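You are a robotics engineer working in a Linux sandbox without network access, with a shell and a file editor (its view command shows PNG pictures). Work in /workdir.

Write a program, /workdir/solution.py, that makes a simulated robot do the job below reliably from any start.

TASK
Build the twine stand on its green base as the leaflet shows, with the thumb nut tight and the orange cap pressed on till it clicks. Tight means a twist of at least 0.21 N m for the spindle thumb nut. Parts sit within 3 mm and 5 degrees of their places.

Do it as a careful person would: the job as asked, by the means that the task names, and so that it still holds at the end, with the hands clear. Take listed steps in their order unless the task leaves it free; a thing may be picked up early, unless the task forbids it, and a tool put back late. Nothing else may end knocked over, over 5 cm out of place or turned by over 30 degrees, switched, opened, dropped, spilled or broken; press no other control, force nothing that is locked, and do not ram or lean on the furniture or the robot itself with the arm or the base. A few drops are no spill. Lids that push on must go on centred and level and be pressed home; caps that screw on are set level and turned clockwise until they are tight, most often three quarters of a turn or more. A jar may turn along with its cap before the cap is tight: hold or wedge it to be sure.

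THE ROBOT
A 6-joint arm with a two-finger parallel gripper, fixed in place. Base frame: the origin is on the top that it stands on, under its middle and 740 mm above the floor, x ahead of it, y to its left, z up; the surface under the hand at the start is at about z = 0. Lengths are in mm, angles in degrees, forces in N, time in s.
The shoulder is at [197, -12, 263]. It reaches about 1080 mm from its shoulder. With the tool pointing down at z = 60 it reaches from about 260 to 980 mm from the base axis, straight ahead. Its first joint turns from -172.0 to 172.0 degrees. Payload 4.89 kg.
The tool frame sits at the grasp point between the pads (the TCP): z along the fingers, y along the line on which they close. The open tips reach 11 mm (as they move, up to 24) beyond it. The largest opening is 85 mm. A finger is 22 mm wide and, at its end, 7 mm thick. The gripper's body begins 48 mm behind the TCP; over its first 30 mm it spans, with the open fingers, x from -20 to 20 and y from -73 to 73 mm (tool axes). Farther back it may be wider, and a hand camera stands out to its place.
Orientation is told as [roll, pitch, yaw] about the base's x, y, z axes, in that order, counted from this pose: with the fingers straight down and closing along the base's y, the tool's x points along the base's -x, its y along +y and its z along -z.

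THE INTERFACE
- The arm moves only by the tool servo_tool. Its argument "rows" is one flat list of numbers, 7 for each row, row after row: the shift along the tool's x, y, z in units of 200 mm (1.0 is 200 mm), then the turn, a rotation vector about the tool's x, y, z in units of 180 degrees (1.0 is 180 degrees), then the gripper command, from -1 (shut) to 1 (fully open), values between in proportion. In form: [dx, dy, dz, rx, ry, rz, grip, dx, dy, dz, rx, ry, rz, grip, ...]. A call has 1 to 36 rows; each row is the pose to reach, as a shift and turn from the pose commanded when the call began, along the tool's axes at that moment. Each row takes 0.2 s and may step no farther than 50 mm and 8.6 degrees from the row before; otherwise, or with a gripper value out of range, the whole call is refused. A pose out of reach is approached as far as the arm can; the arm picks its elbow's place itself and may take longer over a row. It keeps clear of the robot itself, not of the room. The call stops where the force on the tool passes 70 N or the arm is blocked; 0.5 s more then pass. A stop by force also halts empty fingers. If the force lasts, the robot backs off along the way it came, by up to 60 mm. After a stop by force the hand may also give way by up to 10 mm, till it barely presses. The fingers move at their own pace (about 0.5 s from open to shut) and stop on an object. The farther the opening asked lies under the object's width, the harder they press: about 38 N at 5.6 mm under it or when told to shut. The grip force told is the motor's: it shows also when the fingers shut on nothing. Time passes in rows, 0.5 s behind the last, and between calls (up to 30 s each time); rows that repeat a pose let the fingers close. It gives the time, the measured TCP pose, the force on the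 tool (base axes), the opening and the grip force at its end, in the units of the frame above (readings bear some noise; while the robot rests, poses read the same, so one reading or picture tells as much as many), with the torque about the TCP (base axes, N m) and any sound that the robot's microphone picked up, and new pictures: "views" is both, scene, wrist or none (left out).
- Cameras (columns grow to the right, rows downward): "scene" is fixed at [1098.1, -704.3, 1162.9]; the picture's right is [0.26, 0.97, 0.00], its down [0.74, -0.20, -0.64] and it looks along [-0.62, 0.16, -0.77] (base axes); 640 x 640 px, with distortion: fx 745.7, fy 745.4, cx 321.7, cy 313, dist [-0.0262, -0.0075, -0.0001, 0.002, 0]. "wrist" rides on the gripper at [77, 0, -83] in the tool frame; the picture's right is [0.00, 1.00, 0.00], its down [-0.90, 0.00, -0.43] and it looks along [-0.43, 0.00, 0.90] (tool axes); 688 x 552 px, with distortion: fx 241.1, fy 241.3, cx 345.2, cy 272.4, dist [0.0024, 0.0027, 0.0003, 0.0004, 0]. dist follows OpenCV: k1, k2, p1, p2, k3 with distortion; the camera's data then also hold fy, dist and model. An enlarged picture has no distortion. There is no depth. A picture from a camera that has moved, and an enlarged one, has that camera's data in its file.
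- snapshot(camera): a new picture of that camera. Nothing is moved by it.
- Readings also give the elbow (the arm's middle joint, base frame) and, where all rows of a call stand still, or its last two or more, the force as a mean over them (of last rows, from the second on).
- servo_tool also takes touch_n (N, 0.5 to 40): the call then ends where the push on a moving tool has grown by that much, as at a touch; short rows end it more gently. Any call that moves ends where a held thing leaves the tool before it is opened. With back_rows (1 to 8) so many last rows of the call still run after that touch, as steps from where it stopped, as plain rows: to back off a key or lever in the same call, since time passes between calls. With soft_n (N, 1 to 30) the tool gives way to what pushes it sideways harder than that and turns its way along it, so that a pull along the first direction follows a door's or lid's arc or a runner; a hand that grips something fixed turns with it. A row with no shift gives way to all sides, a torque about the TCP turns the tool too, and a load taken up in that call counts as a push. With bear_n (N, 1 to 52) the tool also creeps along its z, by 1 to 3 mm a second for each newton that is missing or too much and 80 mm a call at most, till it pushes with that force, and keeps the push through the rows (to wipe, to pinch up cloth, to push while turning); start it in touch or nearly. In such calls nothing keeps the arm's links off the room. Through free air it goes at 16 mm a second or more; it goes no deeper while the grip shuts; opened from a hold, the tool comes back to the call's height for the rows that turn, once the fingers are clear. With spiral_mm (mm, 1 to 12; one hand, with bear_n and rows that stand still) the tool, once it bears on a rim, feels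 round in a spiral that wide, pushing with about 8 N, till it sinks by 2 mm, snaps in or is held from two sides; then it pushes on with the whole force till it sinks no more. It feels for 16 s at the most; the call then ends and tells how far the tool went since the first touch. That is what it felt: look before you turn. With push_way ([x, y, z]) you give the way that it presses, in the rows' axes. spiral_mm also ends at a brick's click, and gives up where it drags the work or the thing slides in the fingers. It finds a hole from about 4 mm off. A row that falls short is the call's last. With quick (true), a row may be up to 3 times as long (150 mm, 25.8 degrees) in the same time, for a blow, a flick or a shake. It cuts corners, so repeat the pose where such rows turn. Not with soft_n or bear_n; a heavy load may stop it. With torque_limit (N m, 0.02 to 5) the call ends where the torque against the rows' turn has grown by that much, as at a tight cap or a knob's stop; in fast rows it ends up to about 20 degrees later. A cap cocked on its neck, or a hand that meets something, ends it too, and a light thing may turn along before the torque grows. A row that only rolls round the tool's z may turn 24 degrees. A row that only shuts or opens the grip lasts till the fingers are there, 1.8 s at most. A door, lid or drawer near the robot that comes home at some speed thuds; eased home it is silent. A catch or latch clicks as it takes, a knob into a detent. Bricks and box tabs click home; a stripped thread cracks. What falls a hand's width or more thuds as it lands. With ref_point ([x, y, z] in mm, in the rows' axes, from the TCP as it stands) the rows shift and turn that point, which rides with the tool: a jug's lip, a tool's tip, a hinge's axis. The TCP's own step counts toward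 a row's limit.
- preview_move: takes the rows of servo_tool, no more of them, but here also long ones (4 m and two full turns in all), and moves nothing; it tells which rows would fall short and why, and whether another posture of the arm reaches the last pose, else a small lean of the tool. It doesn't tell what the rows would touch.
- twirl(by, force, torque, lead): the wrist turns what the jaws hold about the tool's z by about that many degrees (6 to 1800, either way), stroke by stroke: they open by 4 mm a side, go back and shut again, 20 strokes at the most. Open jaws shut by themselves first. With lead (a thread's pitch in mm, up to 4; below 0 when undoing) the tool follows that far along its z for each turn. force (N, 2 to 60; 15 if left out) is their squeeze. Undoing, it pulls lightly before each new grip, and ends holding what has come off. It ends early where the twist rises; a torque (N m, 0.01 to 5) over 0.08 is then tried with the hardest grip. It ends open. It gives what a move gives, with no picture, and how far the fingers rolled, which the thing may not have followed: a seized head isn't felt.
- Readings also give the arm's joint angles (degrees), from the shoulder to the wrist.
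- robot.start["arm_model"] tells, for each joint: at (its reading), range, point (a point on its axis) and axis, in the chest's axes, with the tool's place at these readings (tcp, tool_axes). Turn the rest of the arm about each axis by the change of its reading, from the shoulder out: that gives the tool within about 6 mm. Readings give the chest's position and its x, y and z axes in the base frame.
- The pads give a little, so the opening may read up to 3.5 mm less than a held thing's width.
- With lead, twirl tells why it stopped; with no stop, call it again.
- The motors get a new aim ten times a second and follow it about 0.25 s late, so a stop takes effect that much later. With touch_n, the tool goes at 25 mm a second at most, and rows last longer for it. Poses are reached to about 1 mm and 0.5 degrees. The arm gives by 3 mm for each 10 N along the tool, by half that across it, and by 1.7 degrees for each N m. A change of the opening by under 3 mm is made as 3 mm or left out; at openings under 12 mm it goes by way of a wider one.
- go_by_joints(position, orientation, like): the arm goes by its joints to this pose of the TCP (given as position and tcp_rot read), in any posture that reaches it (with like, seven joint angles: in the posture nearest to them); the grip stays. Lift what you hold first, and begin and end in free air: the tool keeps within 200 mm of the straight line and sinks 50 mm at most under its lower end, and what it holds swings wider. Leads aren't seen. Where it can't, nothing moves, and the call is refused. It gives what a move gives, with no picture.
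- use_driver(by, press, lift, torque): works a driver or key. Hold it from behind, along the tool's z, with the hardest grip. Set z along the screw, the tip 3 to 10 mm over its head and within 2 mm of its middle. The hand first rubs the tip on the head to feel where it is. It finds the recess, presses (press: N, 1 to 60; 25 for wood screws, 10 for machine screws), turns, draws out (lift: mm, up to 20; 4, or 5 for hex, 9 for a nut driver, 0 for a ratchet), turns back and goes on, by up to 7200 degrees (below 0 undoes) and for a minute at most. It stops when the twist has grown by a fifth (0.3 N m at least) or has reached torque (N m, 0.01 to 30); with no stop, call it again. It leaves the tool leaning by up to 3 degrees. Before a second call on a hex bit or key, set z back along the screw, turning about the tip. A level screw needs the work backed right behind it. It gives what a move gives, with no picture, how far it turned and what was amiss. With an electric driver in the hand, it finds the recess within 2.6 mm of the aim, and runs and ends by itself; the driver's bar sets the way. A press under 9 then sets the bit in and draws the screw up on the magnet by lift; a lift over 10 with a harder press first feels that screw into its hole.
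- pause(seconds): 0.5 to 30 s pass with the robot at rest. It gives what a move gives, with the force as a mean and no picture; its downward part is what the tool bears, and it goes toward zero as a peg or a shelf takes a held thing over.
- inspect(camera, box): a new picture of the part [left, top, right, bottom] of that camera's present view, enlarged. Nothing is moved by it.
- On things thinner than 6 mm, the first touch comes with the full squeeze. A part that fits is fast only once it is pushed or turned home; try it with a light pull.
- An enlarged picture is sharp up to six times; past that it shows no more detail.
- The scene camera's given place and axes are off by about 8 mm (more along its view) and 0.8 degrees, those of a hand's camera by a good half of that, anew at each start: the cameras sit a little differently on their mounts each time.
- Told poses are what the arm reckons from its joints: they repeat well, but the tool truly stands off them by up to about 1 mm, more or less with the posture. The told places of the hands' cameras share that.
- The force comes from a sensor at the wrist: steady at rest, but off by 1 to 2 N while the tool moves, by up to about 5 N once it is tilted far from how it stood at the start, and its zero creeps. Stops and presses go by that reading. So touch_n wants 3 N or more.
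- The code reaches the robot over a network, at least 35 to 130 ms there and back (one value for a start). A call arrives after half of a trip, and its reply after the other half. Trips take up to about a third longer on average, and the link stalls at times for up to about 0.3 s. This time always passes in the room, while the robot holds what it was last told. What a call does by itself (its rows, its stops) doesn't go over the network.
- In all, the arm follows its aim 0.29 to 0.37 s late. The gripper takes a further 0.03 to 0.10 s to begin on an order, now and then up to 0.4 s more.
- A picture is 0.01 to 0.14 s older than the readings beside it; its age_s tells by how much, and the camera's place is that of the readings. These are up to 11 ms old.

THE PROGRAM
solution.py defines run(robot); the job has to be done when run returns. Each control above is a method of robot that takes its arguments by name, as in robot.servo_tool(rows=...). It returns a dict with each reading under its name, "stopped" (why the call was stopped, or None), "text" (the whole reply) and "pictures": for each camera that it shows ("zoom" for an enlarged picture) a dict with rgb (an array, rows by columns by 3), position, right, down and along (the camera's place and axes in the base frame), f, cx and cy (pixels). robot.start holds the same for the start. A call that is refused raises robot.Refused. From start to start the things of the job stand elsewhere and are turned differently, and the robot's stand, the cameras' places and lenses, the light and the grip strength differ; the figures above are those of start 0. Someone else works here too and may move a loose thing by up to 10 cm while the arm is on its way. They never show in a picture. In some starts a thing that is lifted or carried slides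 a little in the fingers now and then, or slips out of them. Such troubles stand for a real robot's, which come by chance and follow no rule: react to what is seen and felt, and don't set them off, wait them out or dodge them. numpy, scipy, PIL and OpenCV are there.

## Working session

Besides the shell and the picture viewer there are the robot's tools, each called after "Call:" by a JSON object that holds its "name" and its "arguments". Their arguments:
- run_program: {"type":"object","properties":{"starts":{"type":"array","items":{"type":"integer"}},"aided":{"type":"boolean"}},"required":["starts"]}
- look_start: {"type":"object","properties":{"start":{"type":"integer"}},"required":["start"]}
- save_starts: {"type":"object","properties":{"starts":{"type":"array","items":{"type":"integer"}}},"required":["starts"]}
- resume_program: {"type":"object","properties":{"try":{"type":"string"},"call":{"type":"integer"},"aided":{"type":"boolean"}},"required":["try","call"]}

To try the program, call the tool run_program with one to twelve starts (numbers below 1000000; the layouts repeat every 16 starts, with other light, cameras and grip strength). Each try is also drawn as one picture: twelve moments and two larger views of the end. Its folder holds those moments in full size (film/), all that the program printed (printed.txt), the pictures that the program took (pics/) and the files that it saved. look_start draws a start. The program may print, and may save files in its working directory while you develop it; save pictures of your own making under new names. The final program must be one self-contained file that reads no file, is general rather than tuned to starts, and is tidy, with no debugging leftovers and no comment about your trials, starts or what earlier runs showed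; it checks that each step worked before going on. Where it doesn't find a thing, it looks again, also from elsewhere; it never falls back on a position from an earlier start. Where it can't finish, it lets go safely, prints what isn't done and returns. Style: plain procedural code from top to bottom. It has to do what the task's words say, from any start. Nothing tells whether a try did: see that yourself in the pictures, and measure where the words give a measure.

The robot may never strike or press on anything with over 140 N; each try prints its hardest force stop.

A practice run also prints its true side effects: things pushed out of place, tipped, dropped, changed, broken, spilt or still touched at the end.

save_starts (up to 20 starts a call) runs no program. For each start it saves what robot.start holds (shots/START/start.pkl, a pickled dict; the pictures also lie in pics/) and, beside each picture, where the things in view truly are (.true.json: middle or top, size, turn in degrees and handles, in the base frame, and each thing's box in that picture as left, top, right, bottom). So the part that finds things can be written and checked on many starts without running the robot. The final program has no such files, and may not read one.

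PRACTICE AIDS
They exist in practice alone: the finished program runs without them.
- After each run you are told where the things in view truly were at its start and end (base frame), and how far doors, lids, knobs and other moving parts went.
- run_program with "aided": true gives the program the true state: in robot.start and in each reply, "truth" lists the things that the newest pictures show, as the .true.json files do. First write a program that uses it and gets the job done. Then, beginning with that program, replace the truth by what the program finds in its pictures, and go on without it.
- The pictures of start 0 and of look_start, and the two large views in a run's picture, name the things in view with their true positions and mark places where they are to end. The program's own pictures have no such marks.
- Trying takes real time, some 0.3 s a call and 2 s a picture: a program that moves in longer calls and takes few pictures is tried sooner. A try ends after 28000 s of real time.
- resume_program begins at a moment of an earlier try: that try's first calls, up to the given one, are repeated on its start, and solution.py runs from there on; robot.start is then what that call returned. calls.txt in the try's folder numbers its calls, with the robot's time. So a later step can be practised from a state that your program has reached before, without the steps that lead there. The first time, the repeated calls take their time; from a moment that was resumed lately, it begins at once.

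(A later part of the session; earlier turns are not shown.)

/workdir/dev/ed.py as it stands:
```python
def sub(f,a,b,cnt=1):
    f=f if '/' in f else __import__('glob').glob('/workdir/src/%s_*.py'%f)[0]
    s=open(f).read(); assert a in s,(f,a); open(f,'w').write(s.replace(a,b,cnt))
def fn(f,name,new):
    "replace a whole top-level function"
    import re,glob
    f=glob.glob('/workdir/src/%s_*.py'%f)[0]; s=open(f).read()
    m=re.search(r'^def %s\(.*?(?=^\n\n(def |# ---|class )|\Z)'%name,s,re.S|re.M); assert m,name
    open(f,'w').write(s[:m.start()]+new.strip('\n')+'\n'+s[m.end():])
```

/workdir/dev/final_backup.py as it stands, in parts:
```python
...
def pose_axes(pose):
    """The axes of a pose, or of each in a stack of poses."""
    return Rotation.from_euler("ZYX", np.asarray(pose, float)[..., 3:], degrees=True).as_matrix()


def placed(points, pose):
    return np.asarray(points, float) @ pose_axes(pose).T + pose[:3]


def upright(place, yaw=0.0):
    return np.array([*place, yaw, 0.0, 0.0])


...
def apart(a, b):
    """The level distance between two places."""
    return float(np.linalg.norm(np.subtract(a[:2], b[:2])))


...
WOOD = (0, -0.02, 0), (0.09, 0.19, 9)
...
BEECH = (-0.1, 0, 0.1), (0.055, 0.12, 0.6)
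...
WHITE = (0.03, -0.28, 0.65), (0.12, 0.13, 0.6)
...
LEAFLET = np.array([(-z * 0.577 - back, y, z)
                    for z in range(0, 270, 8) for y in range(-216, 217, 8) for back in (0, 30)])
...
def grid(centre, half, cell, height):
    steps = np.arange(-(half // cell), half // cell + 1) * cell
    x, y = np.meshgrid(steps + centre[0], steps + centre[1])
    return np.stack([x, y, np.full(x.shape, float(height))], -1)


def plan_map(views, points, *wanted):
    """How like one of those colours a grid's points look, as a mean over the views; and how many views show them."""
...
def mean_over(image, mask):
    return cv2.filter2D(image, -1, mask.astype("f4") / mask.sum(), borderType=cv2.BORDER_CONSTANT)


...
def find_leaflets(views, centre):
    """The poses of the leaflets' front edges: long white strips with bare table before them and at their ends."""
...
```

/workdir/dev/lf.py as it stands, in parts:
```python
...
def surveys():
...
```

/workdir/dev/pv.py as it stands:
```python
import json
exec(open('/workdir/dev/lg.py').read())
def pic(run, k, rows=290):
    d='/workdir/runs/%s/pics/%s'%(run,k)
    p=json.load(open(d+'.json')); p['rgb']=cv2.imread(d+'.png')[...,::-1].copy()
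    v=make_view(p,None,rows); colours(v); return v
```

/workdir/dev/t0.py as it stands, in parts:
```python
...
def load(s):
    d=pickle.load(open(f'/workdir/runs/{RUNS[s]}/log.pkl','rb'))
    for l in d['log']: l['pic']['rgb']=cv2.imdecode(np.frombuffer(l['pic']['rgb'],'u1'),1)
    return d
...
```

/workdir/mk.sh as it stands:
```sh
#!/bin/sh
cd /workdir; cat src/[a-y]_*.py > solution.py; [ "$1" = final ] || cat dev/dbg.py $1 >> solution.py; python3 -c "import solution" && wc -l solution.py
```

View /workdir/dev/m.png

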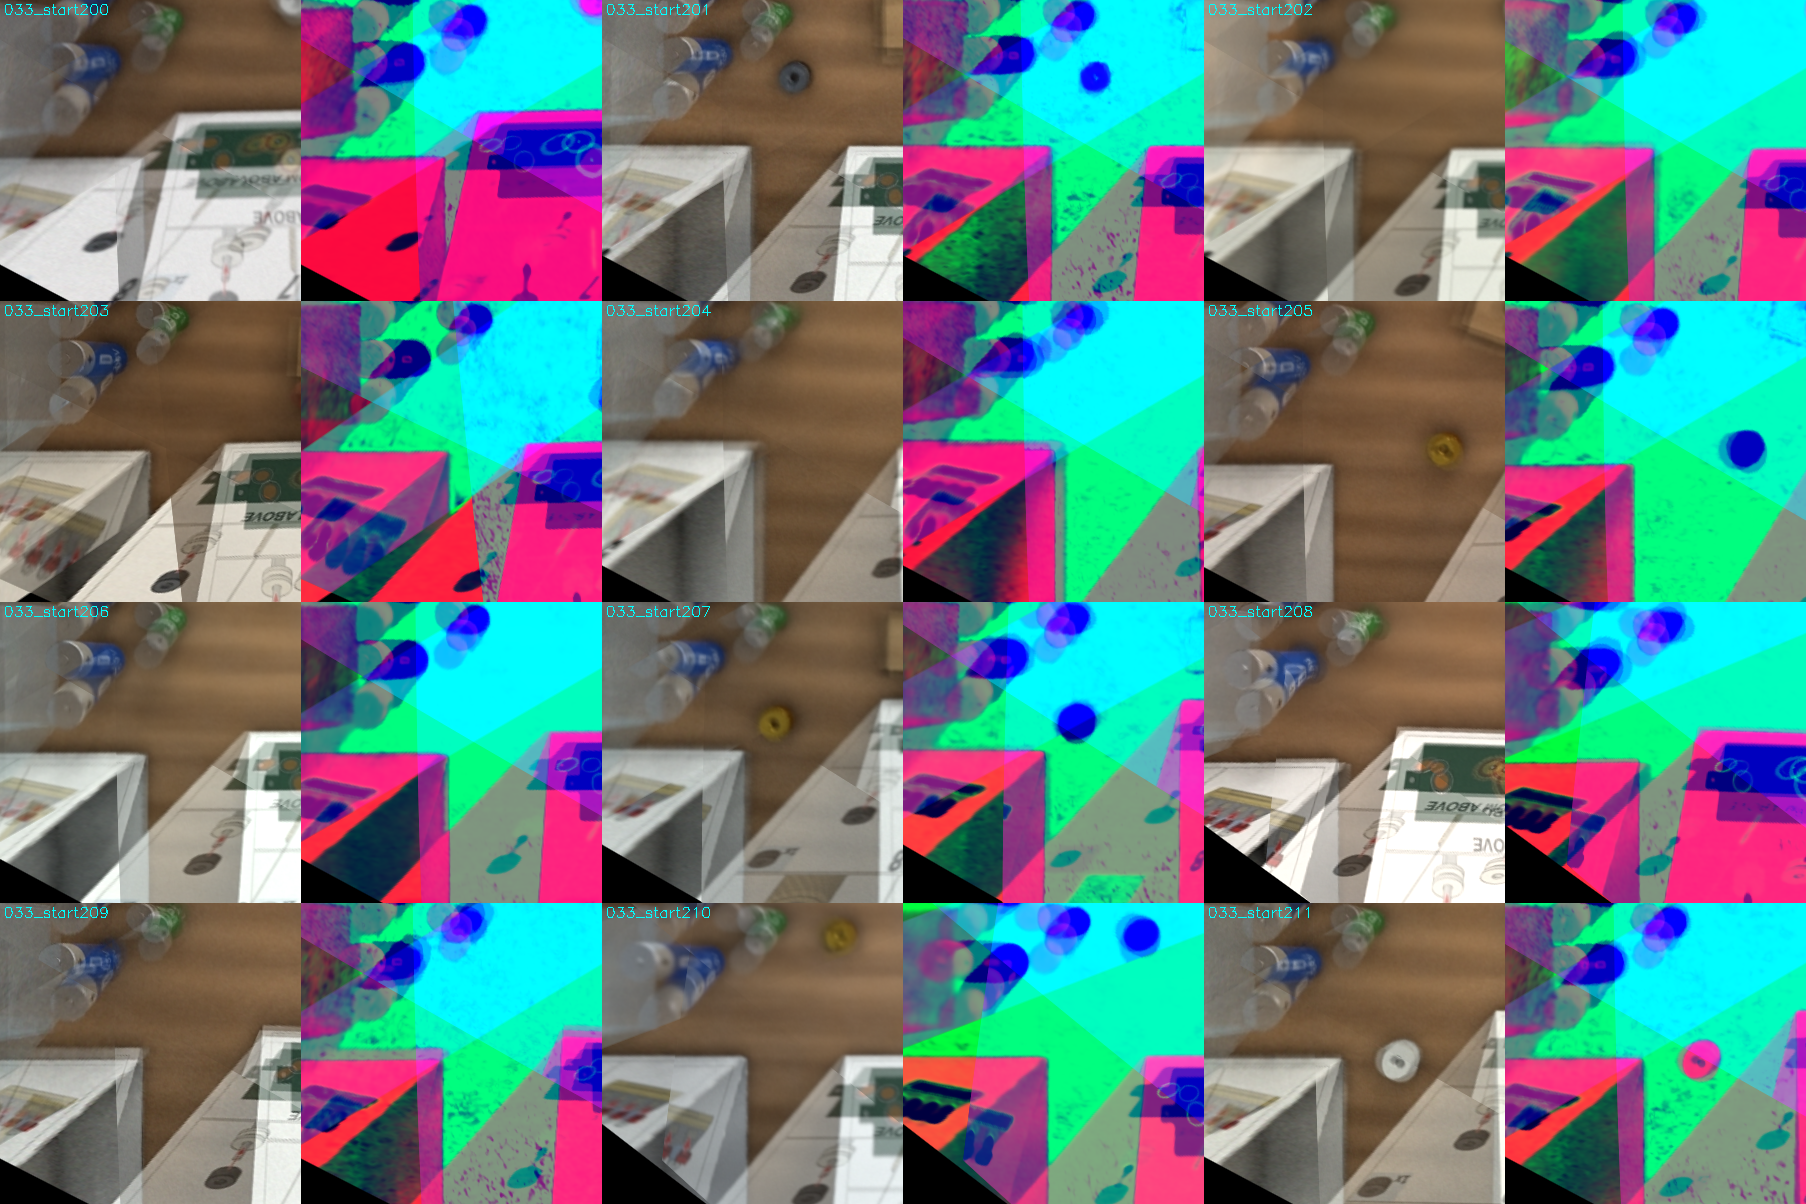

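```bash
cd /workdir && cat > dev/lf3.py <<'EOF'
exec(open('/workdir/dev/pv.py').read())
from multiprocessing import Pool
FACE=np.array([[(-z*0.577,y,z) for z in range(0,270,8)] for y in range(-216,217,8)],float)
def cands(views, centre):
    points, offsets = grid(centre, 750, 5, 3), grid((0, 0), 250, 5, 0)
    white, _ = plan_map(views, points, WHITE)
    wood, _ = plan_map(views, points, WOOD, BEECH)
    matches, yaws = [], np.arange(0, 360, 3)
    for yaw in yaws:
        x, y, _ = np.moveaxis(offsets @ pose_axes(upright((0, 0, 0), yaw)), -1, 0)
        on, before = np.abs(x + 8) < 8, np.abs(x - 8) < 8
        matches += [sum(mean_over(white, on & (np.abs(along - 160) < 55)) * mean_over(wood, before & (np.abs(along - 160) < 55))
                        * mean_over(wood, on & (np.abs(along - 226) < 10)) for along in (y, -y))]
    match, turn, found = np.max(matches, 0), yaws[np.argmax(matches, 0)], []
    while match.max() > 0.25:
        p=upright(points.reshape(-1, 3)[match.argmax()] * [1, 1, 0], turn.flat[match.argmax()])
        w,c=plan_map(views,placed(FACE,p),WHITE)
        found += [(p,float(match.max()),float((w*c).sum()/max(c.sum(),1)),float((c>.9).mean()))]
        match[np.linalg.norm(points - p[:3], axis=-1) < 100] = 0
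    return found
S=pickle.load(open('/workdir/dev/surveys.pkl','rb'))
def one(k):
    cv2.setNumThreads(1); a=S[k]
    return a[0],a[3],cands(a[2],a[3])
if __name__=='__main__':
    with Pool(2) as P: R=P.map(one,range(9,len(S)))
    pickle.dump(R,open('/workdir/dev/lf3.pkl','wb'))
    for run,c,F in R:
        k=int(run.split('start')[1])%16; yaw={11:180,0:-45,4:-45,7:180}.get(k,0); A=pose_axes(upright((0,0,0),yaw))
        print(run[-8:],*['(%d %d %d: %.2f %.2f)'%(*((p[:3]-c)@A)[:2],(p[3]-yaw)%360,m,w) for p,m,w,n in sorted(F,key=lambda f:-f[1]*f[2])[:5]])
EOF
time python3 dev/lf3.py
```

```text
_start15 (30 -184 90: 1.14 0.72) (-70 -214 102: 0.77 0.70) (340 -224 75: 0.62 0.66) (245 -390 0: 0.54 0.73) (240 -214 78: 0.55 0.67)
4_start2 (15 -255 90: 1.43 0.71) (110 -290 78: 0.82 0.73) (-80 -300 105: 0.68 0.74) (-225 -465 177: 0.59 0.85) (-525 -275 96: 0.71 0.68)
4_start3 (55 -194 90: 1.43 0.71) (-60 -209 96: 0.80 0.63) (310 -400 12: 0.53 0.80) (-515 -239 90: 0.71 0.57) (400 -340 45: 0.49 0.80)
4_start4 (-7 -240 90: 1.48 0.70) (88 -279 75: 0.80 0.71) (-519 -243 90: 0.79 0.70) (215 -449 3: 0.54 0.83) (-311 -452 0: 0.65 0.66)
start100 (7 -247 90: 1.34 0.71) (102 -279 78: 0.75 0.67) (-516 -247 90: 0.78 0.62) (-88 -286 105: 0.59 0.72) (-222 -456 177: 0.47 0.86)
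start101 (-60 -235 87: 1.36 0.72) (35 -275 75: 0.78 0.71) (-195 -245 93: 0.72 0.68) (150 -450 0: 0.60 0.82) (-445 -300 111: 0.64 0.68)
start102 (65 -225 90: 1.27 0.73) (-30 -260 105: 0.75 0.73) (310 -435 9: 0.57 0.85) (-150 -430 180: 0.59 0.81) (300 -265 75: 0.58 0.70)
start103 (-59 -225 93: 1.31 0.69) (-530 -245 90: 0.85 0.69) (35 -265 78: 0.84 0.69) (-319 -445 168: 0.50 0.90) (130 -305 57: 0.63 0.70)
start104 (-65 -190 90: 1.33 0.71) (30 -225 78: 0.76 0.69) (-305 -399 174: 0.50 0.81) (-180 -300 69: 0.46 0.80) (145 -379 0: 0.48 0.76)
start105 (0 -229 90: 1.28 0.73) (95 -270 75: 0.67 0.72) (205 -440 0: 0.55 0.83) (-225 -440 177: 0.48 0.85) (-175 -260 102: 0.61 0.62)
start106 (10 -245 90: 1.23 0.70) (105 -280 78: 0.73 0.69) (-85 -285 105: 0.67 0.71) (230 -450 0: 0.57 0.78) (-525 -240 90: 0.67 0.57)
start107 (-19 -230 93: 1.16 0.72) (80 -260 78: 0.76 0.71) (-114 -265 105: 0.64 0.74) (-515 -245 90: 0.62 0.72) (-235 -450 180: 0.47 0.84)
start108 (50 -235 90: 1.52 0.70) (-45 -275 105: 0.78 0.72) (-520 -240 90: 0.66 0.61) (-165 -450 180: 0.50 0.82) (295 -260 81: 0.59 0.68)
start109 (70 -225 93: 1.35 0.72) (-20 -270 108: 0.73 0.73) (-525 -235 90: 0.83 0.62) (340 -419 15: 0.59 0.86) (394 -260 75: 0.63 0.70)
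start110 (0 -225 90: 1.29 0.72) (95 -260 78: 0.86 0.73) (220 -440 0: 0.58 0.83) (-95 -260 102: 0.64 0.71) (-530 -250 90: 0.75 0.59)
start111 (40 -195 90: 1.35 0.73) (-60 -225 102: 0.78 0.70) (-530 -245 90: 0.79 0.58) (265 -400 0: 0.58 0.72) (50 -345 141: 0.55 0.74)
start112 (-42 -212 87: 1.21 0.70) (49 -254 75: 0.76 0.70) (-498 385 261: 0.60 0.75) (152 -434 357: 0.49 0.79) (-226 -226 96: 0.57 0.63)
start113 (25 -230 87: 1.54 0.72) (-75 -265 102: 0.78 0.73) (-520 -240 90: 0.81 0.60) (235 -449 0: 0.58 0.80) (105 -295 66: 0.63 0.74)
start114 (10 -240 90: 1.12 0.73) (105 -274 78: 0.68 0.73) (-225 -449 177: 0.56 0.85) (230 -454 0: 0.53 0.82) (-510 -240 90: 0.64 0.68)
start115 (60 -200 90: 1.25 0.74) (-60 -210 96: 0.78 0.61) (360 480 171: 0.61 0.76) (320 -410 12: 0.54 0.82) (295 -240 75: 0.63 0.69)
start119 (-54 -225 93: 1.46 0.72) (40 -260 78: 0.84 0.69) (-525 -245 90: 0.74 0.67) (170 -425 3: 0.57 0.82) (-640 -95 93: 0.60 0.76)
start123 (-9 -220 90: 1.31 0.69) (85 -255 78: 0.79 0.69) (-505 -235 90: 0.76 0.66) (205 -430 3: 0.58 0.83) (-355 -370 135: 0.51 0.79)
start116 (7 -240 90: 1.48 0.72) (98 -282 75: 0.71 0.72) (-509 -254 93: 0.70 0.69) (240 -445 6: 0.59 0.80) (-240 -445 171: 0.57 0.81)
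start117 (-70 -230 87: 1.42 0.74) (25 -270 75: 0.81 0.70) (140 -440 0: 0.57 0.82) (-200 -235 93: 0.67 0.68) (370 460 165: 0.59 0.74)
start118 (60 -225 90: 1.28 0.72) (-35 -260 102: 0.79 0.72) (295 -270 75: 0.63 0.70) (280 -445 0: 0.54 0.80) (155 -265 75: 0.56 0.74)
start120 (-65 -195 90: 1.44 0.70) (30 -230 78: 0.88 0.69) (150 -410 0: 0.60 0.81) (-250 -220 99: 0.72 0.66) (-320 -405 168: 0.51 0.84)
start121 (0 -240 90: 1.41 0.71) (95 -275 78: 0.86 0.71) (-95 -275 102: 0.71 0.71) (215 -455 0: 0.58 0.85) (-530 -245 90: 0.68 0.61)
start122 (5 -245 90: 1.47 0.72) (100 -285 75: 0.75 0.72) (-225 -455 177: 0.55 0.85) (225 -445 0: 0.62 0.75) (-90 -280 105: 0.61 0.71)
start200 (-60 -195 90: 1.06 0.68) (35 -230 78: 0.70 0.68) (-420 -345 135: 0.45 0.82) (-320 -405 168: 0.42 0.84) (-180 -290 75: 0.42 0.82)
start201 (0 -235 90: 1.50 0.69) (95 -270 78: 0.81 0.70) (-520 -235 90: 0.83 0.63) (210 -435 0: 0.58 0.78) (-225 -450 177: 0.49 0.86)
start202 (5 -240 90: 1.50 0.73) (100 -280 75: 0.77 0.72) (-515 -235 90: 0.78 0.66) (215 -440 0: 0.60 0.81) (-175 -270 102: 0.64 0.62)
start203 (-24 -225 93: 1.23 0.70) (70 -260 78: 0.77 0.71) (-520 -240 90: 0.83 0.66) (200 -415 3: 0.53 0.81) (-369 -375 135: 0.50 0.79)
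start204 (45 -230 93: 1.27 0.73) (-510 -230 90: 0.74 0.68) (-50 -265 105: 0.70 0.72) (-160 -440 180: 0.54 0.83) (-300 -450 0: 0.65 0.66)
start205 (70 -235 93: 1.24 0.71) (-25 -275 105: 0.74 0.67) (-540 -255 90: 0.77 0.58) (170 -260 81: 0.59 0.74) (365 -255 81: 0.61 0.71)
start206 (5 -220 90: 1.35 0.73) (100 -255 78: 0.80 0.72) (-525 -240 90: 0.82 0.60) (220 -430 0: 0.58 0.80) (-95 -250 102: 0.63 0.70)
start207 (35 -185 90: 1.43 0.72) (-60 -220 102: 0.82 0.72) (-525 -240 90: 0.77 0.62) (-180 -400 180: 0.54 0.85) (260 -220 78: 0.65 0.68)
start208 (-35 -226 87: 1.32 0.73) (60 -265 75: 0.74 0.70) (-526 -258 93: 0.76 0.66) (187 -434 3: 0.58 0.83) (-296 -424 171: 0.53 0.84)
start209 (25 -230 87: 1.34 0.73) (-70 -265 102: 0.68 0.74) (110 -285 69: 0.61 0.74) (-530 -245 90: 0.68 0.66) (240 -435 0: 0.56 0.73)
start210 (0 -240 90: 1.51 0.71) (95 -275 78: 0.90 0.72) (220 -460 0: 0.60 0.86) (-525 -245 90: 0.83 0.59) (-90 -285 105: 0.65 0.74)
start211 (50 -200 90: 1.39 0.71) (-70 -215 96: 0.88 0.62) (-530 -245 90: 0.85 0.61) (310 -410 12: 0.56 0.83) (285 -245 75: 0.66 0.69)
real	2m39.860s
user	4m39.666s
sys	0m7.703s
```

```bash
cd /workdir && cat > dev/lf4.py <<'EOF'
exec(open('/workdir/dev/pv.py').read())
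S=pickle.load(open('/workdir/dev/surveys.pkl','rb'))[9:]
R=pickle.load(open('/workdir/dev/lf3.pkl','rb'))
def rim(views,p):
    out=[]
    for y in 206,232:
        pts=np.array([[(-z*0.577,s*y,z) for z in range(10,200,5)] for s in (1,-1)],float)
        w,c=plan_map(views,placed(pts,p),WHITE); out+=[(w,c)]
    c=np.minimum(out[0][1],out[1][1])
    return float(((out[0][0]-out[1][0])*c).sum()/(c.sum()+10))
for (run,c,F),s in zip(R,S):
    k=int(run.split('start')[1])%16; yaw={11:180,0:-45,4:-45,7:180}.get(k,0); A=pose_axes(upright((0,0,0),yaw))
    tw=F[0][0]
    F=[f for f in F if apart(f[0],tw)>350 and f[1]>0.45 and f[2]>0.45]
    print(run[-8:],'%.2f'%rim(s[2],tw),*['(%d %d %d: %.2f %.2f r%.2f)'%(*((p[:3]-c)@A)[:2],(p[3]-yaw)%360,m,w,rim(s[2],p)) for p,m,w,n in F[:4]])
    for v in s[2]: v.cache.clear()
EOF
python3 dev/lf4.py
```

```text
_start15 0.57 (-530 -244 90: 0.52 0.59 r0.18) (360 -325 45: 0.49 0.73 r0.09) (-315 -455 0: 0.48 0.60 r0.18) (340 430 171: 0.47 0.60 r0.39)
4_start2 0.80 (-525 -275 96: 0.71 0.68 r0.51) (365 -400 45: 0.59 0.72 r0.13) (-320 -420 144: 0.58 0.72 r0.30) (385 -500 27: 0.54 0.67 r0.10)
4_start3 0.75 (-515 -239 90: 0.71 0.57 r0.70) (400 -340 45: 0.49 0.80 r0.17) (-290 -330 132: 0.47 0.56 r0.14)
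4_start4 0.64 (-519 -243 90: 0.79 0.70 r0.53) (-311 -452 0: 0.65 0.66 r0.51) (-494 388 258: 0.56 0.75 r0.15) (-304 388 282: 0.54 0.52 r0.01)
start100 0.79 (-516 -247 90: 0.78 0.62 r0.65) (-342 -378 132: 0.57 0.61 r0.15)
start101 0.73 (-445 -300 111: 0.64 0.68 r0.02) (-545 -295 105: 0.57 0.58 r-0.12) (275 -385 45: 0.53 0.59 r0.02) (375 445 168: 0.53 0.68 r0.31)
start102 0.88 (-515 -240 90: 0.59 0.64 r0.65) (410 -300 66: 0.54 0.62 r-0.03) (-305 -450 0: 0.48 0.54 r0.26) (365 445 165: 0.47 0.73 r0.41)
start103 0.84 (-530 -245 90: 0.85 0.69 r0.55) (-645 -95 93: 0.54 0.75 r0.07) (290 -364 45: 0.51 0.62 r0.08)
start104 0.67 (355 440 168: 0.48 0.58 r0.34)
start105 0.66 (-520 -234 90: 0.59 0.64 r0.59) (-350 -355 129: 0.50 0.59 r0.11) (340 -370 45: 0.50 0.69 r0.18) (330 450 171: 0.48 0.67 r0.23)
start106 0.85 (-525 -240 90: 0.67 0.57 r0.58) (355 470 171: 0.56 0.68 r0.14) (360 -385 45: 0.55 0.63 r0.14)
start107 0.69 (-515 -245 90: 0.62 0.72 r0.68) (-365 -370 132: 0.50 0.75 r0.22) (335 -344 51: 0.45 0.56 r0.13)
start108 0.57 (-520 -240 90: 0.66 0.61 r0.62) (-310 -450 0: 0.66 0.52 r0.34) (-515 380 261: 0.53 0.55 r0.02) (360 435 165: 0.49 0.63 r0.31)
start109 0.62 (-525 -235 90: 0.83 0.62 r0.57) (-310 -454 0: 0.75 0.56 r0.22) (359 455 168: 0.54 0.69 r0.18) (-485 400 258: 0.46 0.48 r0.18)
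start110 0.90 (-530 -250 90: 0.75 0.59 r0.20) (-315 -465 0: 0.52 0.58 r0.14) (-355 -350 129: 0.49 0.60 r0.14) (355 -370 45: 0.46 0.70 r0.17)
start111 0.91 (-530 -245 90: 0.79 0.58 r0.57) (380 430 165: 0.54 0.67 r0.36) (-315 -460 0: 0.51 0.57 r0.48) (370 -340 42: 0.50 0.81 r0.21)
start112 0.46 (-498 385 261: 0.60 0.75 r0.21) (-533 -265 99: 0.48 0.56 r0.45) (360 431 165: 0.48 0.58 r0.46) (374 -516 27: 0.47 0.45 r0.16)
start113 0.70 (-520 -240 90: 0.81 0.60 r0.63) (365 -359 51: 0.56 0.62 r0.15) (-325 -354 132: 0.55 0.61 r0.15) (-310 -454 0: 0.50 0.51 r0.37)
start114 0.84 (-510 -240 90: 0.64 0.68 r0.44) (-335 -379 135: 0.55 0.65 r0.17) (385 -464 30: 0.47 0.62 r0.05)
start115 0.88 (-525 -250 90: 0.64 0.62 r0.45) (360 480 171: 0.61 0.76 r0.08) (-310 -460 0: 0.51 0.54 r0.16) (-480 405 258: 0.48 0.48 r0.15)
start119 0.84 (-525 -245 90: 0.74 0.67 r0.57) (-640 -95 93: 0.60 0.76 r0.11) (280 -379 36: 0.51 0.71 r0.14)
start123 0.25 (-505 -235 90: 0.76 0.66 r0.68) (330 -344 51: 0.52 0.59 r0.05) (-355 -370 135: 0.51 0.79 r0.22) (364 470 165: 0.49 0.63 r0.02)
start116 0.47 (-509 -254 93: 0.70 0.69 r0.68) (-332 -374 132: 0.59 0.62 r0.10) (346 -395 42: 0.54 0.78 r0.11) (261 -551 171: 0.47 0.59 r0.03)
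start117 0.70 (-445 -290 111: 0.59 0.68 r0.04) (370 460 165: 0.59 0.74 r0.15) (-500 395 261: 0.53 0.55 r0.12) (-545 -275 102: 0.52 0.58 r-0.14)
start118 0.71 (-525 -245 90: 0.69 0.61 r0.08) (-310 -455 0: 0.63 0.51 r0.09) (365 455 165: 0.51 0.75 r0.16) (-495 400 258: 0.47 0.52 r0.17)
start120 0.76 (-425 -335 132: 0.51 0.81 r0.26) (275 -340 45: 0.50 0.61 r0.07) (-550 -285 105: 0.48 0.50 r0.03) (370 445 165: 0.47 0.59 r0.31)
start121 0.90 (-530 -245 90: 0.68 0.61 r0.45) (370 445 165: 0.52 0.67 r0.33) (355 -385 45: 0.52 0.61 r0.21) (-315 -455 0: 0.49 0.50 r0.31)
start122 0.64 (-510 -240 90: 0.64 0.66 r0.64) (-335 -385 135: 0.58 0.66 r0.19) (345 -385 45: 0.56 0.65 r0.24)
start200 0.78 (350 440 171: 0.51 0.61 r0.31)
start201 0.61 (-520 -235 90: 0.83 0.63 r0.59) (-345 -380 135: 0.54 0.68 r0.25) (345 -380 45: 0.54 0.60 r0.17) (360 435 165: 0.49 0.66 r0.30)
start202 0.80 (-515 -235 90: 0.78 0.66 r0.66) (345 -380 45: 0.56 0.69 r0.21) (-305 -450 0: 0.56 0.54 r0.43) (365 440 165: 0.50 0.71 r0.33)
start203 0.71 (-520 -240 90: 0.83 0.66 r0.69) (330 -349 51: 0.54 0.61 r0.08) (-369 -375 135: 0.50 0.79 r0.29)
start204 0.48 (-510 -230 90: 0.74 0.68 r0.62) (-300 -450 0: 0.65 0.66 r0.31) (380 -365 42: 0.47 0.75 r0.20)
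start205 0.87 (-540 -255 90: 0.77 0.58 r0.56) (-325 -470 0: 0.70 0.53 r0.29) (-265 -385 135: 0.51 0.50 r0.10) (435 -340 54: 0.50 0.85 r0.08)
start206 0.90 (-525 -240 90: 0.82 0.60 r0.57) (-310 -455 0: 0.58 0.61 r0.30) (360 -345 51: 0.55 0.63 r0.15) (20 400 282: 0.54 0.53 r0.10)
start207 0.88 (-525 -240 90: 0.77 0.62 r0.63) (-310 -455 0: 0.52 0.57 r0.28) (360 -330 42: 0.51 0.79 r0.16) (-515 400 258: 0.48 0.57 r0.02)
start208 0.83 (-526 -258 93: 0.76 0.66 r0.66) (-392 -350 132: 0.57 0.76 r0.20) (-286 413 285: 0.54 0.48 r0.03) (-494 417 255: 0.52 0.72 r0.16)
start209 0.89 (-530 -245 90: 0.68 0.66 r0.56) (-315 -450 0: 0.60 0.57 r0.42) (365 -380 45: 0.54 0.69 r0.18) (-325 -350 132: 0.52 0.59 r0.12)
start210 0.90 (-525 -245 90: 0.83 0.59 r0.57) (-310 -460 0: 0.58 0.54 r0.32) (385 -475 30: 0.56 0.61 r0.07) (-290 400 282: 0.52 0.47 r0.03)
start211 0.89 (-530 -245 90: 0.85 0.61 r0.59) (-315 -460 0: 0.58 0.48 r0.23) (360 470 168: 0.52 0.64 r0.15) (-300 -325 129: 0.49 0.54 r0.08)
```

```bash
cd /workdir && cat > dev/lf3.py <<'EOF'
exec(open('/workdir/dev/pv.py').read())
from multiprocessing import Pool
FACE=np.array([[(-z*0.577,y,z) for z in range(0,270,8)] for y in range(-216,217,8)],float)
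def cands(views, centre):
    points, offsets = grid(centre, 750, 5, 3), grid((0, 0), 250, 5, 0)
    white, _ = plan_map(views, points, WHITE)
    wood, _ = plan_map(views, points, WOOD, BEECH)
    white, wood = white * (1 - wood), wood * (1 - white)
    matches, yaws = [], np.arange(0, 360, 3)
    for yaw in yaws:
        x, y, _ = np.moveaxis(offsets @ pose_axes(upright((0, 0, 0), yaw)), -1, 0)
        on, before = np.abs(x + 8) < 8, np.abs(x - 8) < 8
        matches += [sum(mean_over(white, on & (np.abs(along - 165) < 50)) * mean_over(wood, before & (np.abs(along - 165) < 50))
                        * mean_over(wood, on & (np.abs(along - 226) < 10)) for along in (y, -y))]
    match, turn, found = np.max(matches, 0), yaws[np.argmax(matches, 0)], []
    while match.max() > 0.35:
        p=upright(points.reshape(-1, 3)[match.argmax()] * [1, 1, 0], turn.flat[match.argmax()])
        w,c=plan_map(views,placed(FACE,p),WHITE)
        found += [(p,float(match.max()),float((w*c).sum()/max(c.sum(),1)),float((c>.9).mean()))]
        match[np.linalg.norm(points - p[:3], axis=-1) < 350] = 0
    return found
S=pickle.load(open('/workdir/dev/surveys.pkl','rb'))
def one(k):
    cv2.setNumThreads(1); a=S[k]
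    return a[0],a[3],cands(a[2],a[3])
if __name__=='__main__':
    with Pool(2) as P: R=P.map(one,range(9,len(S)))
    for run,c,F in R:
        k=int(run.split('start')[1])%16; yaw={11:180,0:-45,4:-45,7:180}.get(k,0); A=pose_axes(upright((0,0,0),yaw))
        print(run[-8:],*['(%d %d %d: %.2f %.2f)'%(*((p[:3]-c)@A)[:2],(p[3]-yaw)%360,m,w) for p,m,w,n in F[:4]])
EOF
time python3 dev/lf3.py
```

```text
_start15 (35 -184 90: 0.68 0.73) (-500 30 0: 0.50 0.08) (-200 410 285: 0.46 0.38)
4_start2 (15 -255 90: 0.91 0.71) (-525 -275 96: 0.47 0.68) (390 -490 30: 0.44 0.64) (-485 415 255: 0.40 0.73)
4_start3 (55 -194 90: 1.15 0.71) (-515 -239 90: 0.62 0.57) (400 -270 66: 0.40 0.59)
4_start4 (-7 -240 90: 1.14 0.70) (-523 -247 93: 0.66 0.70) (-601 388 258: 0.52 0.65) (-176 388 282: 0.47 0.44)
start100 (7 -247 90: 1.04 0.71) (-516 -247 90: 0.68 0.62)
start101 (-60 -235 87: 0.96 0.72) (-190 415 285: 0.47 0.37) (-445 -300 111: 0.45 0.68)
start102 (65 -225 90: 0.83 0.73) (-515 -240 90: 0.37 0.64)
start103 (-59 -225 93: 0.95 0.69) (-530 -245 90: 0.67 0.69) (290 -264 75: 0.40 0.48)
start104 (-65 -190 90: 1.06 0.71) (365 440 165: 0.40 0.59) (285 -235 75: 0.40 0.44)
start105 (0 -229 90: 0.94 0.73) (-195 410 285: 0.37 0.39) (345 -295 69: 0.35 0.52)
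start106 (10 -240 90: 0.94 0.67) (-525 -240 90: 0.55 0.57) (365 465 168: 0.47 0.69) (355 -315 66: 0.39 0.51)
start107 (-19 -230 93: 0.98 0.72) (-515 -245 90: 0.48 0.72) (330 -264 75: 0.45 0.44) (359 475 165: 0.35 0.44)
start108 (50 -235 90: 1.11 0.70) (-210 400 285: 0.52 0.40) (-310 -450 0: 0.50 0.52) (395 -300 69: 0.37 0.61)
start109 (75 -225 93: 0.96 0.73) (-525 -235 90: 0.63 0.62) (-185 415 285: 0.40 0.37) (424 -285 69: 0.37 0.67)
start110 (0 -225 90: 0.88 0.72) (-530 -250 90: 0.59 0.59) (-205 410 285: 0.47 0.36)
start111 (40 -195 90: 0.88 0.73) (-530 -245 90: 0.58 0.58) (-225 410 285: 0.45 0.43) (390 -240 75: 0.37 0.59)
start112 (-42 -212 87: 0.69 0.70) (-502 395 258: 0.53 0.79) (-152 406 285: 0.35 0.37)
start113 (25 -230 87: 0.99 0.72) (-520 -240 90: 0.55 0.60) (-515 400 255: 0.39 0.53)
start114 (10 -240 90: 0.71 0.73) (-440 75 0: 0.50 0.11) (-580 -279 105: 0.43 0.61) (-505 430 255: 0.38 0.73)
start115 (65 -200 90: 0.80 0.74) (-525 -245 90: 0.44 0.62) (-490 415 255: 0.40 0.50) (370 480 168: 0.39 0.78)
start119 (-54 -225 93: 1.08 0.72) (-525 -245 90: 0.58 0.67) (295 -259 75: 0.39 0.47)
start123 (-9 -220 90: 0.83 0.69) (-505 -235 90: 0.49 0.66) (-185 405 288: 0.38 0.34)
start116 (3 -243 90: 1.02 0.72) (-509 -254 93: 0.49 0.69)
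start117 (-70 -230 87: 0.95 0.74) (-200 415 285: 0.40 0.36) (-540 -285 105: 0.39 0.59) (275 -300 69: 0.37 0.45)
start118 (60 -225 90: 0.87 0.72) (-310 -455 0: 0.47 0.51) (-195 415 285: 0.42 0.44) (365 455 165: 0.36 0.75)
start120 (-65 -195 90: 0.96 0.70) (285 -240 75: 0.37 0.42)
start121 (0 -240 90: 1.05 0.71) (-530 -245 90: 0.48 0.61) (350 -285 75: 0.44 0.47) (370 455 165: 0.38 0.69)
start122 (5 -245 90: 1.12 0.72) (-510 -240 90: 0.42 0.66) (-190 415 285: 0.39 0.41) (340 -355 54: 0.36 0.61)
start200 (-55 -195 90: 0.93 0.68) (-405 -245 105: 0.48 0.59) (370 465 165: 0.45 0.70) (-200 410 285: 0.42 0.30)
start201 (0 -235 90: 1.28 0.69) (-520 -235 90: 0.67 0.63) (345 -310 66: 0.40 0.52) (-505 400 255: 0.37 0.42)
start202 (5 -240 90: 1.13 0.73) (-520 -235 90: 0.53 0.66) (-500 405 255: 0.37 0.51) (350 -315 66: 0.36 0.53)
start203 (-24 -225 93: 1.00 0.70) (-520 -240 90: 0.66 0.66) (325 -264 75: 0.45 0.46) (-195 405 285: 0.38 0.27)
start204 (45 -230 93: 0.94 0.73) (-510 -230 90: 0.62 0.68) (-190 405 285: 0.37 0.29) (390 -295 66: 0.37 0.64)
start205 (70 -235 93: 0.92 0.71) (-540 -255 90: 0.61 0.58) (425 -275 75: 0.47 0.65) (-195 425 285: 0.36 0.30)
start206 (5 -220 90: 0.97 0.73) (-525 -240 90: 0.69 0.60) (-215 405 285: 0.48 0.52) (320 410 285: 0.44 0.62)
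start207 (40 -185 90: 1.05 0.72) (-525 -240 90: 0.55 0.62) (-520 410 255: 0.44 0.58) (390 -230 75: 0.39 0.60)
start208 (-38 -222 87: 0.88 0.70) (-530 -268 96: 0.58 0.69) (-526 420 255: 0.47 0.78) (371 -526 27: 0.45 0.40)
start209 (25 -230 87: 0.88 0.73) (-315 -450 0: 0.47 0.57) (-230 405 285: 0.45 0.44) (370 -310 66: 0.36 0.52)
start210 (5 -240 90: 0.96 0.71) (-525 -245 90: 0.57 0.59) (-295 410 285: 0.47 0.48) (-460 100 0: 0.39 0.03)
start211 (50 -200 90: 1.00 0.71) (-530 -245 90: 0.63 0.61) (400 -250 75: 0.41 0.61) (-205 415 285: 0.41 0.39)
real	1m51.394s
user	3m25.510s
sys	0m5.234s
```

```bash
cd /workdir && cat dev/ed.py; python3 - <<'EOF'
exec(open('/workdir/dev/ed.py').read())
fn('d','find_leaflets','''def find_leaflets(views, centre):
    """The poses of the leaflets' front edges: white strips that end in corners on the table, under white boards."""
    points, offsets = grid(centre, 750, 5, 3), grid((0, 0), 250, 5, 0)
    white, _ = plan_map(views, points, WHITE)
    wood, _ = plan_map(views, points, WOOD, BEECH)
    matches, yaws = [], np.arange(0, 360, 3)
    for yaw in yaws:
        x, y, _ = np.moveaxis(offsets @ pose_axes(upright((0, 0, 0), yaw)), -1, 0)
        edge, before = np.abs(x + 8) < 8, np.abs(x - 8) < 8
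        corners = [(np.abs(along - 160) < 55, np.abs(along - 226) < 10) for along in (y, -y)]
        matches += [sum(mean_over(white, edge & strip) * mean_over(wood, before & strip) * mean_over(wood, edge & end)
                        for strip, end in corners)]
    match, turn, found = np.max(matches, 0), yaws[np.argmax(matches, 0)], []
    while match.max() > 0.58:
        pose = upright(points.reshape(-1, 3)[match.argmax()] * [1, 1, 0], turn.flat[match.argmax()])
        board, seen = plan_map(views, placed(LEAFLET[::2], pose)[None], WHITE)
        is_board = np.sum(board * seen) > 0.52 * seen.sum()
        found += [pose] * bool(is_board)
        match[np.linalg.norm(points - pose[:3], axis=-1) < (350 if is_board else 50)] = 0
    return found
''')
EOF
cat > dev/lf5.py <<'EOF'
exec(open('/workdir/dev/pv.py').read())
from multiprocessing import Pool
S=pickle.load(open('/workdir/dev/surveys.pkl','rb'))
def one(k):
    cv2.setNumThreads(1); a=S[k]
    c=a[3]+[*np.random.default_rng(k).uniform(-3,3,2),0]
    return a[0],a[3],find_leaflets(a[2],c)
if __name__=='__main__':
    with Pool(2) as P: R=P.map(one,range(len(S)))
    for run,c,F in R:
        k=int(run.split('start')[1])%16; yaw={11:180,0:-45,4:-45,7:180}.get(k,0); A=pose_axes(upright((0,0,0),yaw))
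        print(run[-8:],k,*['(%d %d %d)'%(*((p[:3]-c)@A)[:2],(p[3]-yaw)%360) for p in F])
EOF
time python3 dev/lf5.py
```

```text
def sub(f,a,b,cnt=1):
    f=f if '/' in f else __import__('glob').glob('/workdir/src/%s_*.py'%f)[0]
    s=open(f).read(); assert a in s,(f,a); open(f,'w').write(s.replace(a,b,cnt))
def fn(f,name,new):
    "replace a whole top-level function"
    import re,glob
    f=glob.glob('/workdir/src/%s_*.py'%f)[0]; s=open(f).read()
    m=re.search(r'^def %s\(.*?(?=^\n\n(def |# ---|class )|\Z)'%name,s,re.S|re.M); assert m,name
    open(f,'w').write(s[:m.start()]+new.strip('\n')+'\n'+s[m.end():])
1_start5 5 (-69 -231 87) (-444 -291 111)
_start15 15 (30 -187 90)
2_start2 2 (13 -256 90) (-521 -256 90)
2_start3 3 (52 -196 90) (-517 -236 90)
2_start4 4 (-5 -238 90) (-524 -249 93)
_start15 15 (31 -183 90)
3_start2 2 (15 -255 90) (-519 -255 90) (360 -380 51)
3_start3 3 (55 -197 90) (-519 -237 90)
3_start4 4 (-2 -239 90) (-522 -249 93)
_start15 15 (32 -186 90)
4_start2 2 (12 -256 90) (-517 -256 90)
4_start3 3 (52 -195 90) (-517 -240 90)
4_start4 4 (-2 -239 90) (-522 -243 90)
start100 4 (7 -244 90) (-519 -247 90)
start101 5 (-63 -235 87) (-448 -300 111)
start102 6 (66 -223 90) (-513 -243 90)
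start103 7 (-60 -229 93) (-530 -244 90)
start104 8 (-62 -192 90)
start105 9 (0 -228 90) (-520 -238 90)
start106 10 (9 -242 90) (-520 -242 90)
start107 11 (-18 -229 93) (-513 -244 90)
start108 12 (46 -234 90) (-523 -244 90)
start109 13 (74 -226 93) (-525 -236 90)
start110 14 (1 -224 90) (-528 -249 90)
start111 15 (38 -195 90) (-526 -245 90)
start112 0 (-38 -212 87) (-501 385 261)
start113 1 (24 -226 87) (-520 -241 90)
start114 2 (11 -241 90) (-508 -236 90)
start115 3 (62 -197 90) (-522 -247 90) (362 482 171)
start119 7 (-57 -225 93) (-527 -245 90)
start123 11 (-13 -219 90) (-508 -234 90)
start116 4 (3 -240 90) (-509 -251 93)
start117 5 (-67 -229 87) (362 460 168) (-447 -289 111)
start118 6 (59 -224 90) (-525 -244 90)
start120 8 (-62 -197 90)
start121 9 (0 -240 90) (-530 -245 90)
start122 10 (3 -245 90) (-511 -240 90)
start200 8 (-58 -194 90)
start201 9 (0 -236 90) (-520 -236 90)
start202 10 (5 -239 90) (-514 -234 90)
start203 11 (-26 -226 93) (-521 -241 90)
start204 12 (42 -228 93) (-507 -233 90)
start205 13 (71 -235 93) (-543 -255 90) (421 -275 75)
start206 14 (5 -217 90) (-524 -242 90)
start207 15 (37 -186 90) (-527 -236 90)
start208 0 (-35 -225 87) (-526 -257 93)
start209 1 (22 -227 87) (-527 -247 90)
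start210 2 (1 -243 90) (-523 -243 90)
start211 3 (54 -204 90) (-530 -244 90)
real	2m51.098s
user	5m9.250s
sys	0m6.878s
```

```bash
cd /workdir && python3 - <<'EOF'
exec(open('/workdir/dev/ed.py').read())
sub('d','(350 if is_board else 50)','(420 if is_board else 50)')
EOF
./mk.sh; cat rep.sh
```

```text
1303 solution.py
#!/bin/sh
# prints the notable lines of runs
for d in /workdir/runs/$1; do echo "== $(basename $d)"; grep -v -e '^\[.*\] \(TRY\|  fit\|  resting\|  grasp\|  let go\|around\|calibrated\|    colour\)' -e TOUCH -e 'rolled: 720' -e "'by': 45" -e '^\.\.\.' -e '^ *$' -e 'rose to the torque' -e preview -e 'on purpose' -e 'w 8[0-9.]* | heard: thud' $d/printed.txt | sed -e 's/; the commanded pose.*//' -e "s/'push_way.*}//" -e 's/stops so far[^;]*;//' -e 's/servo_tool//' -e 's/  */ /g' | cut -c1-${2:-170} | head -${3:-25}; done
```

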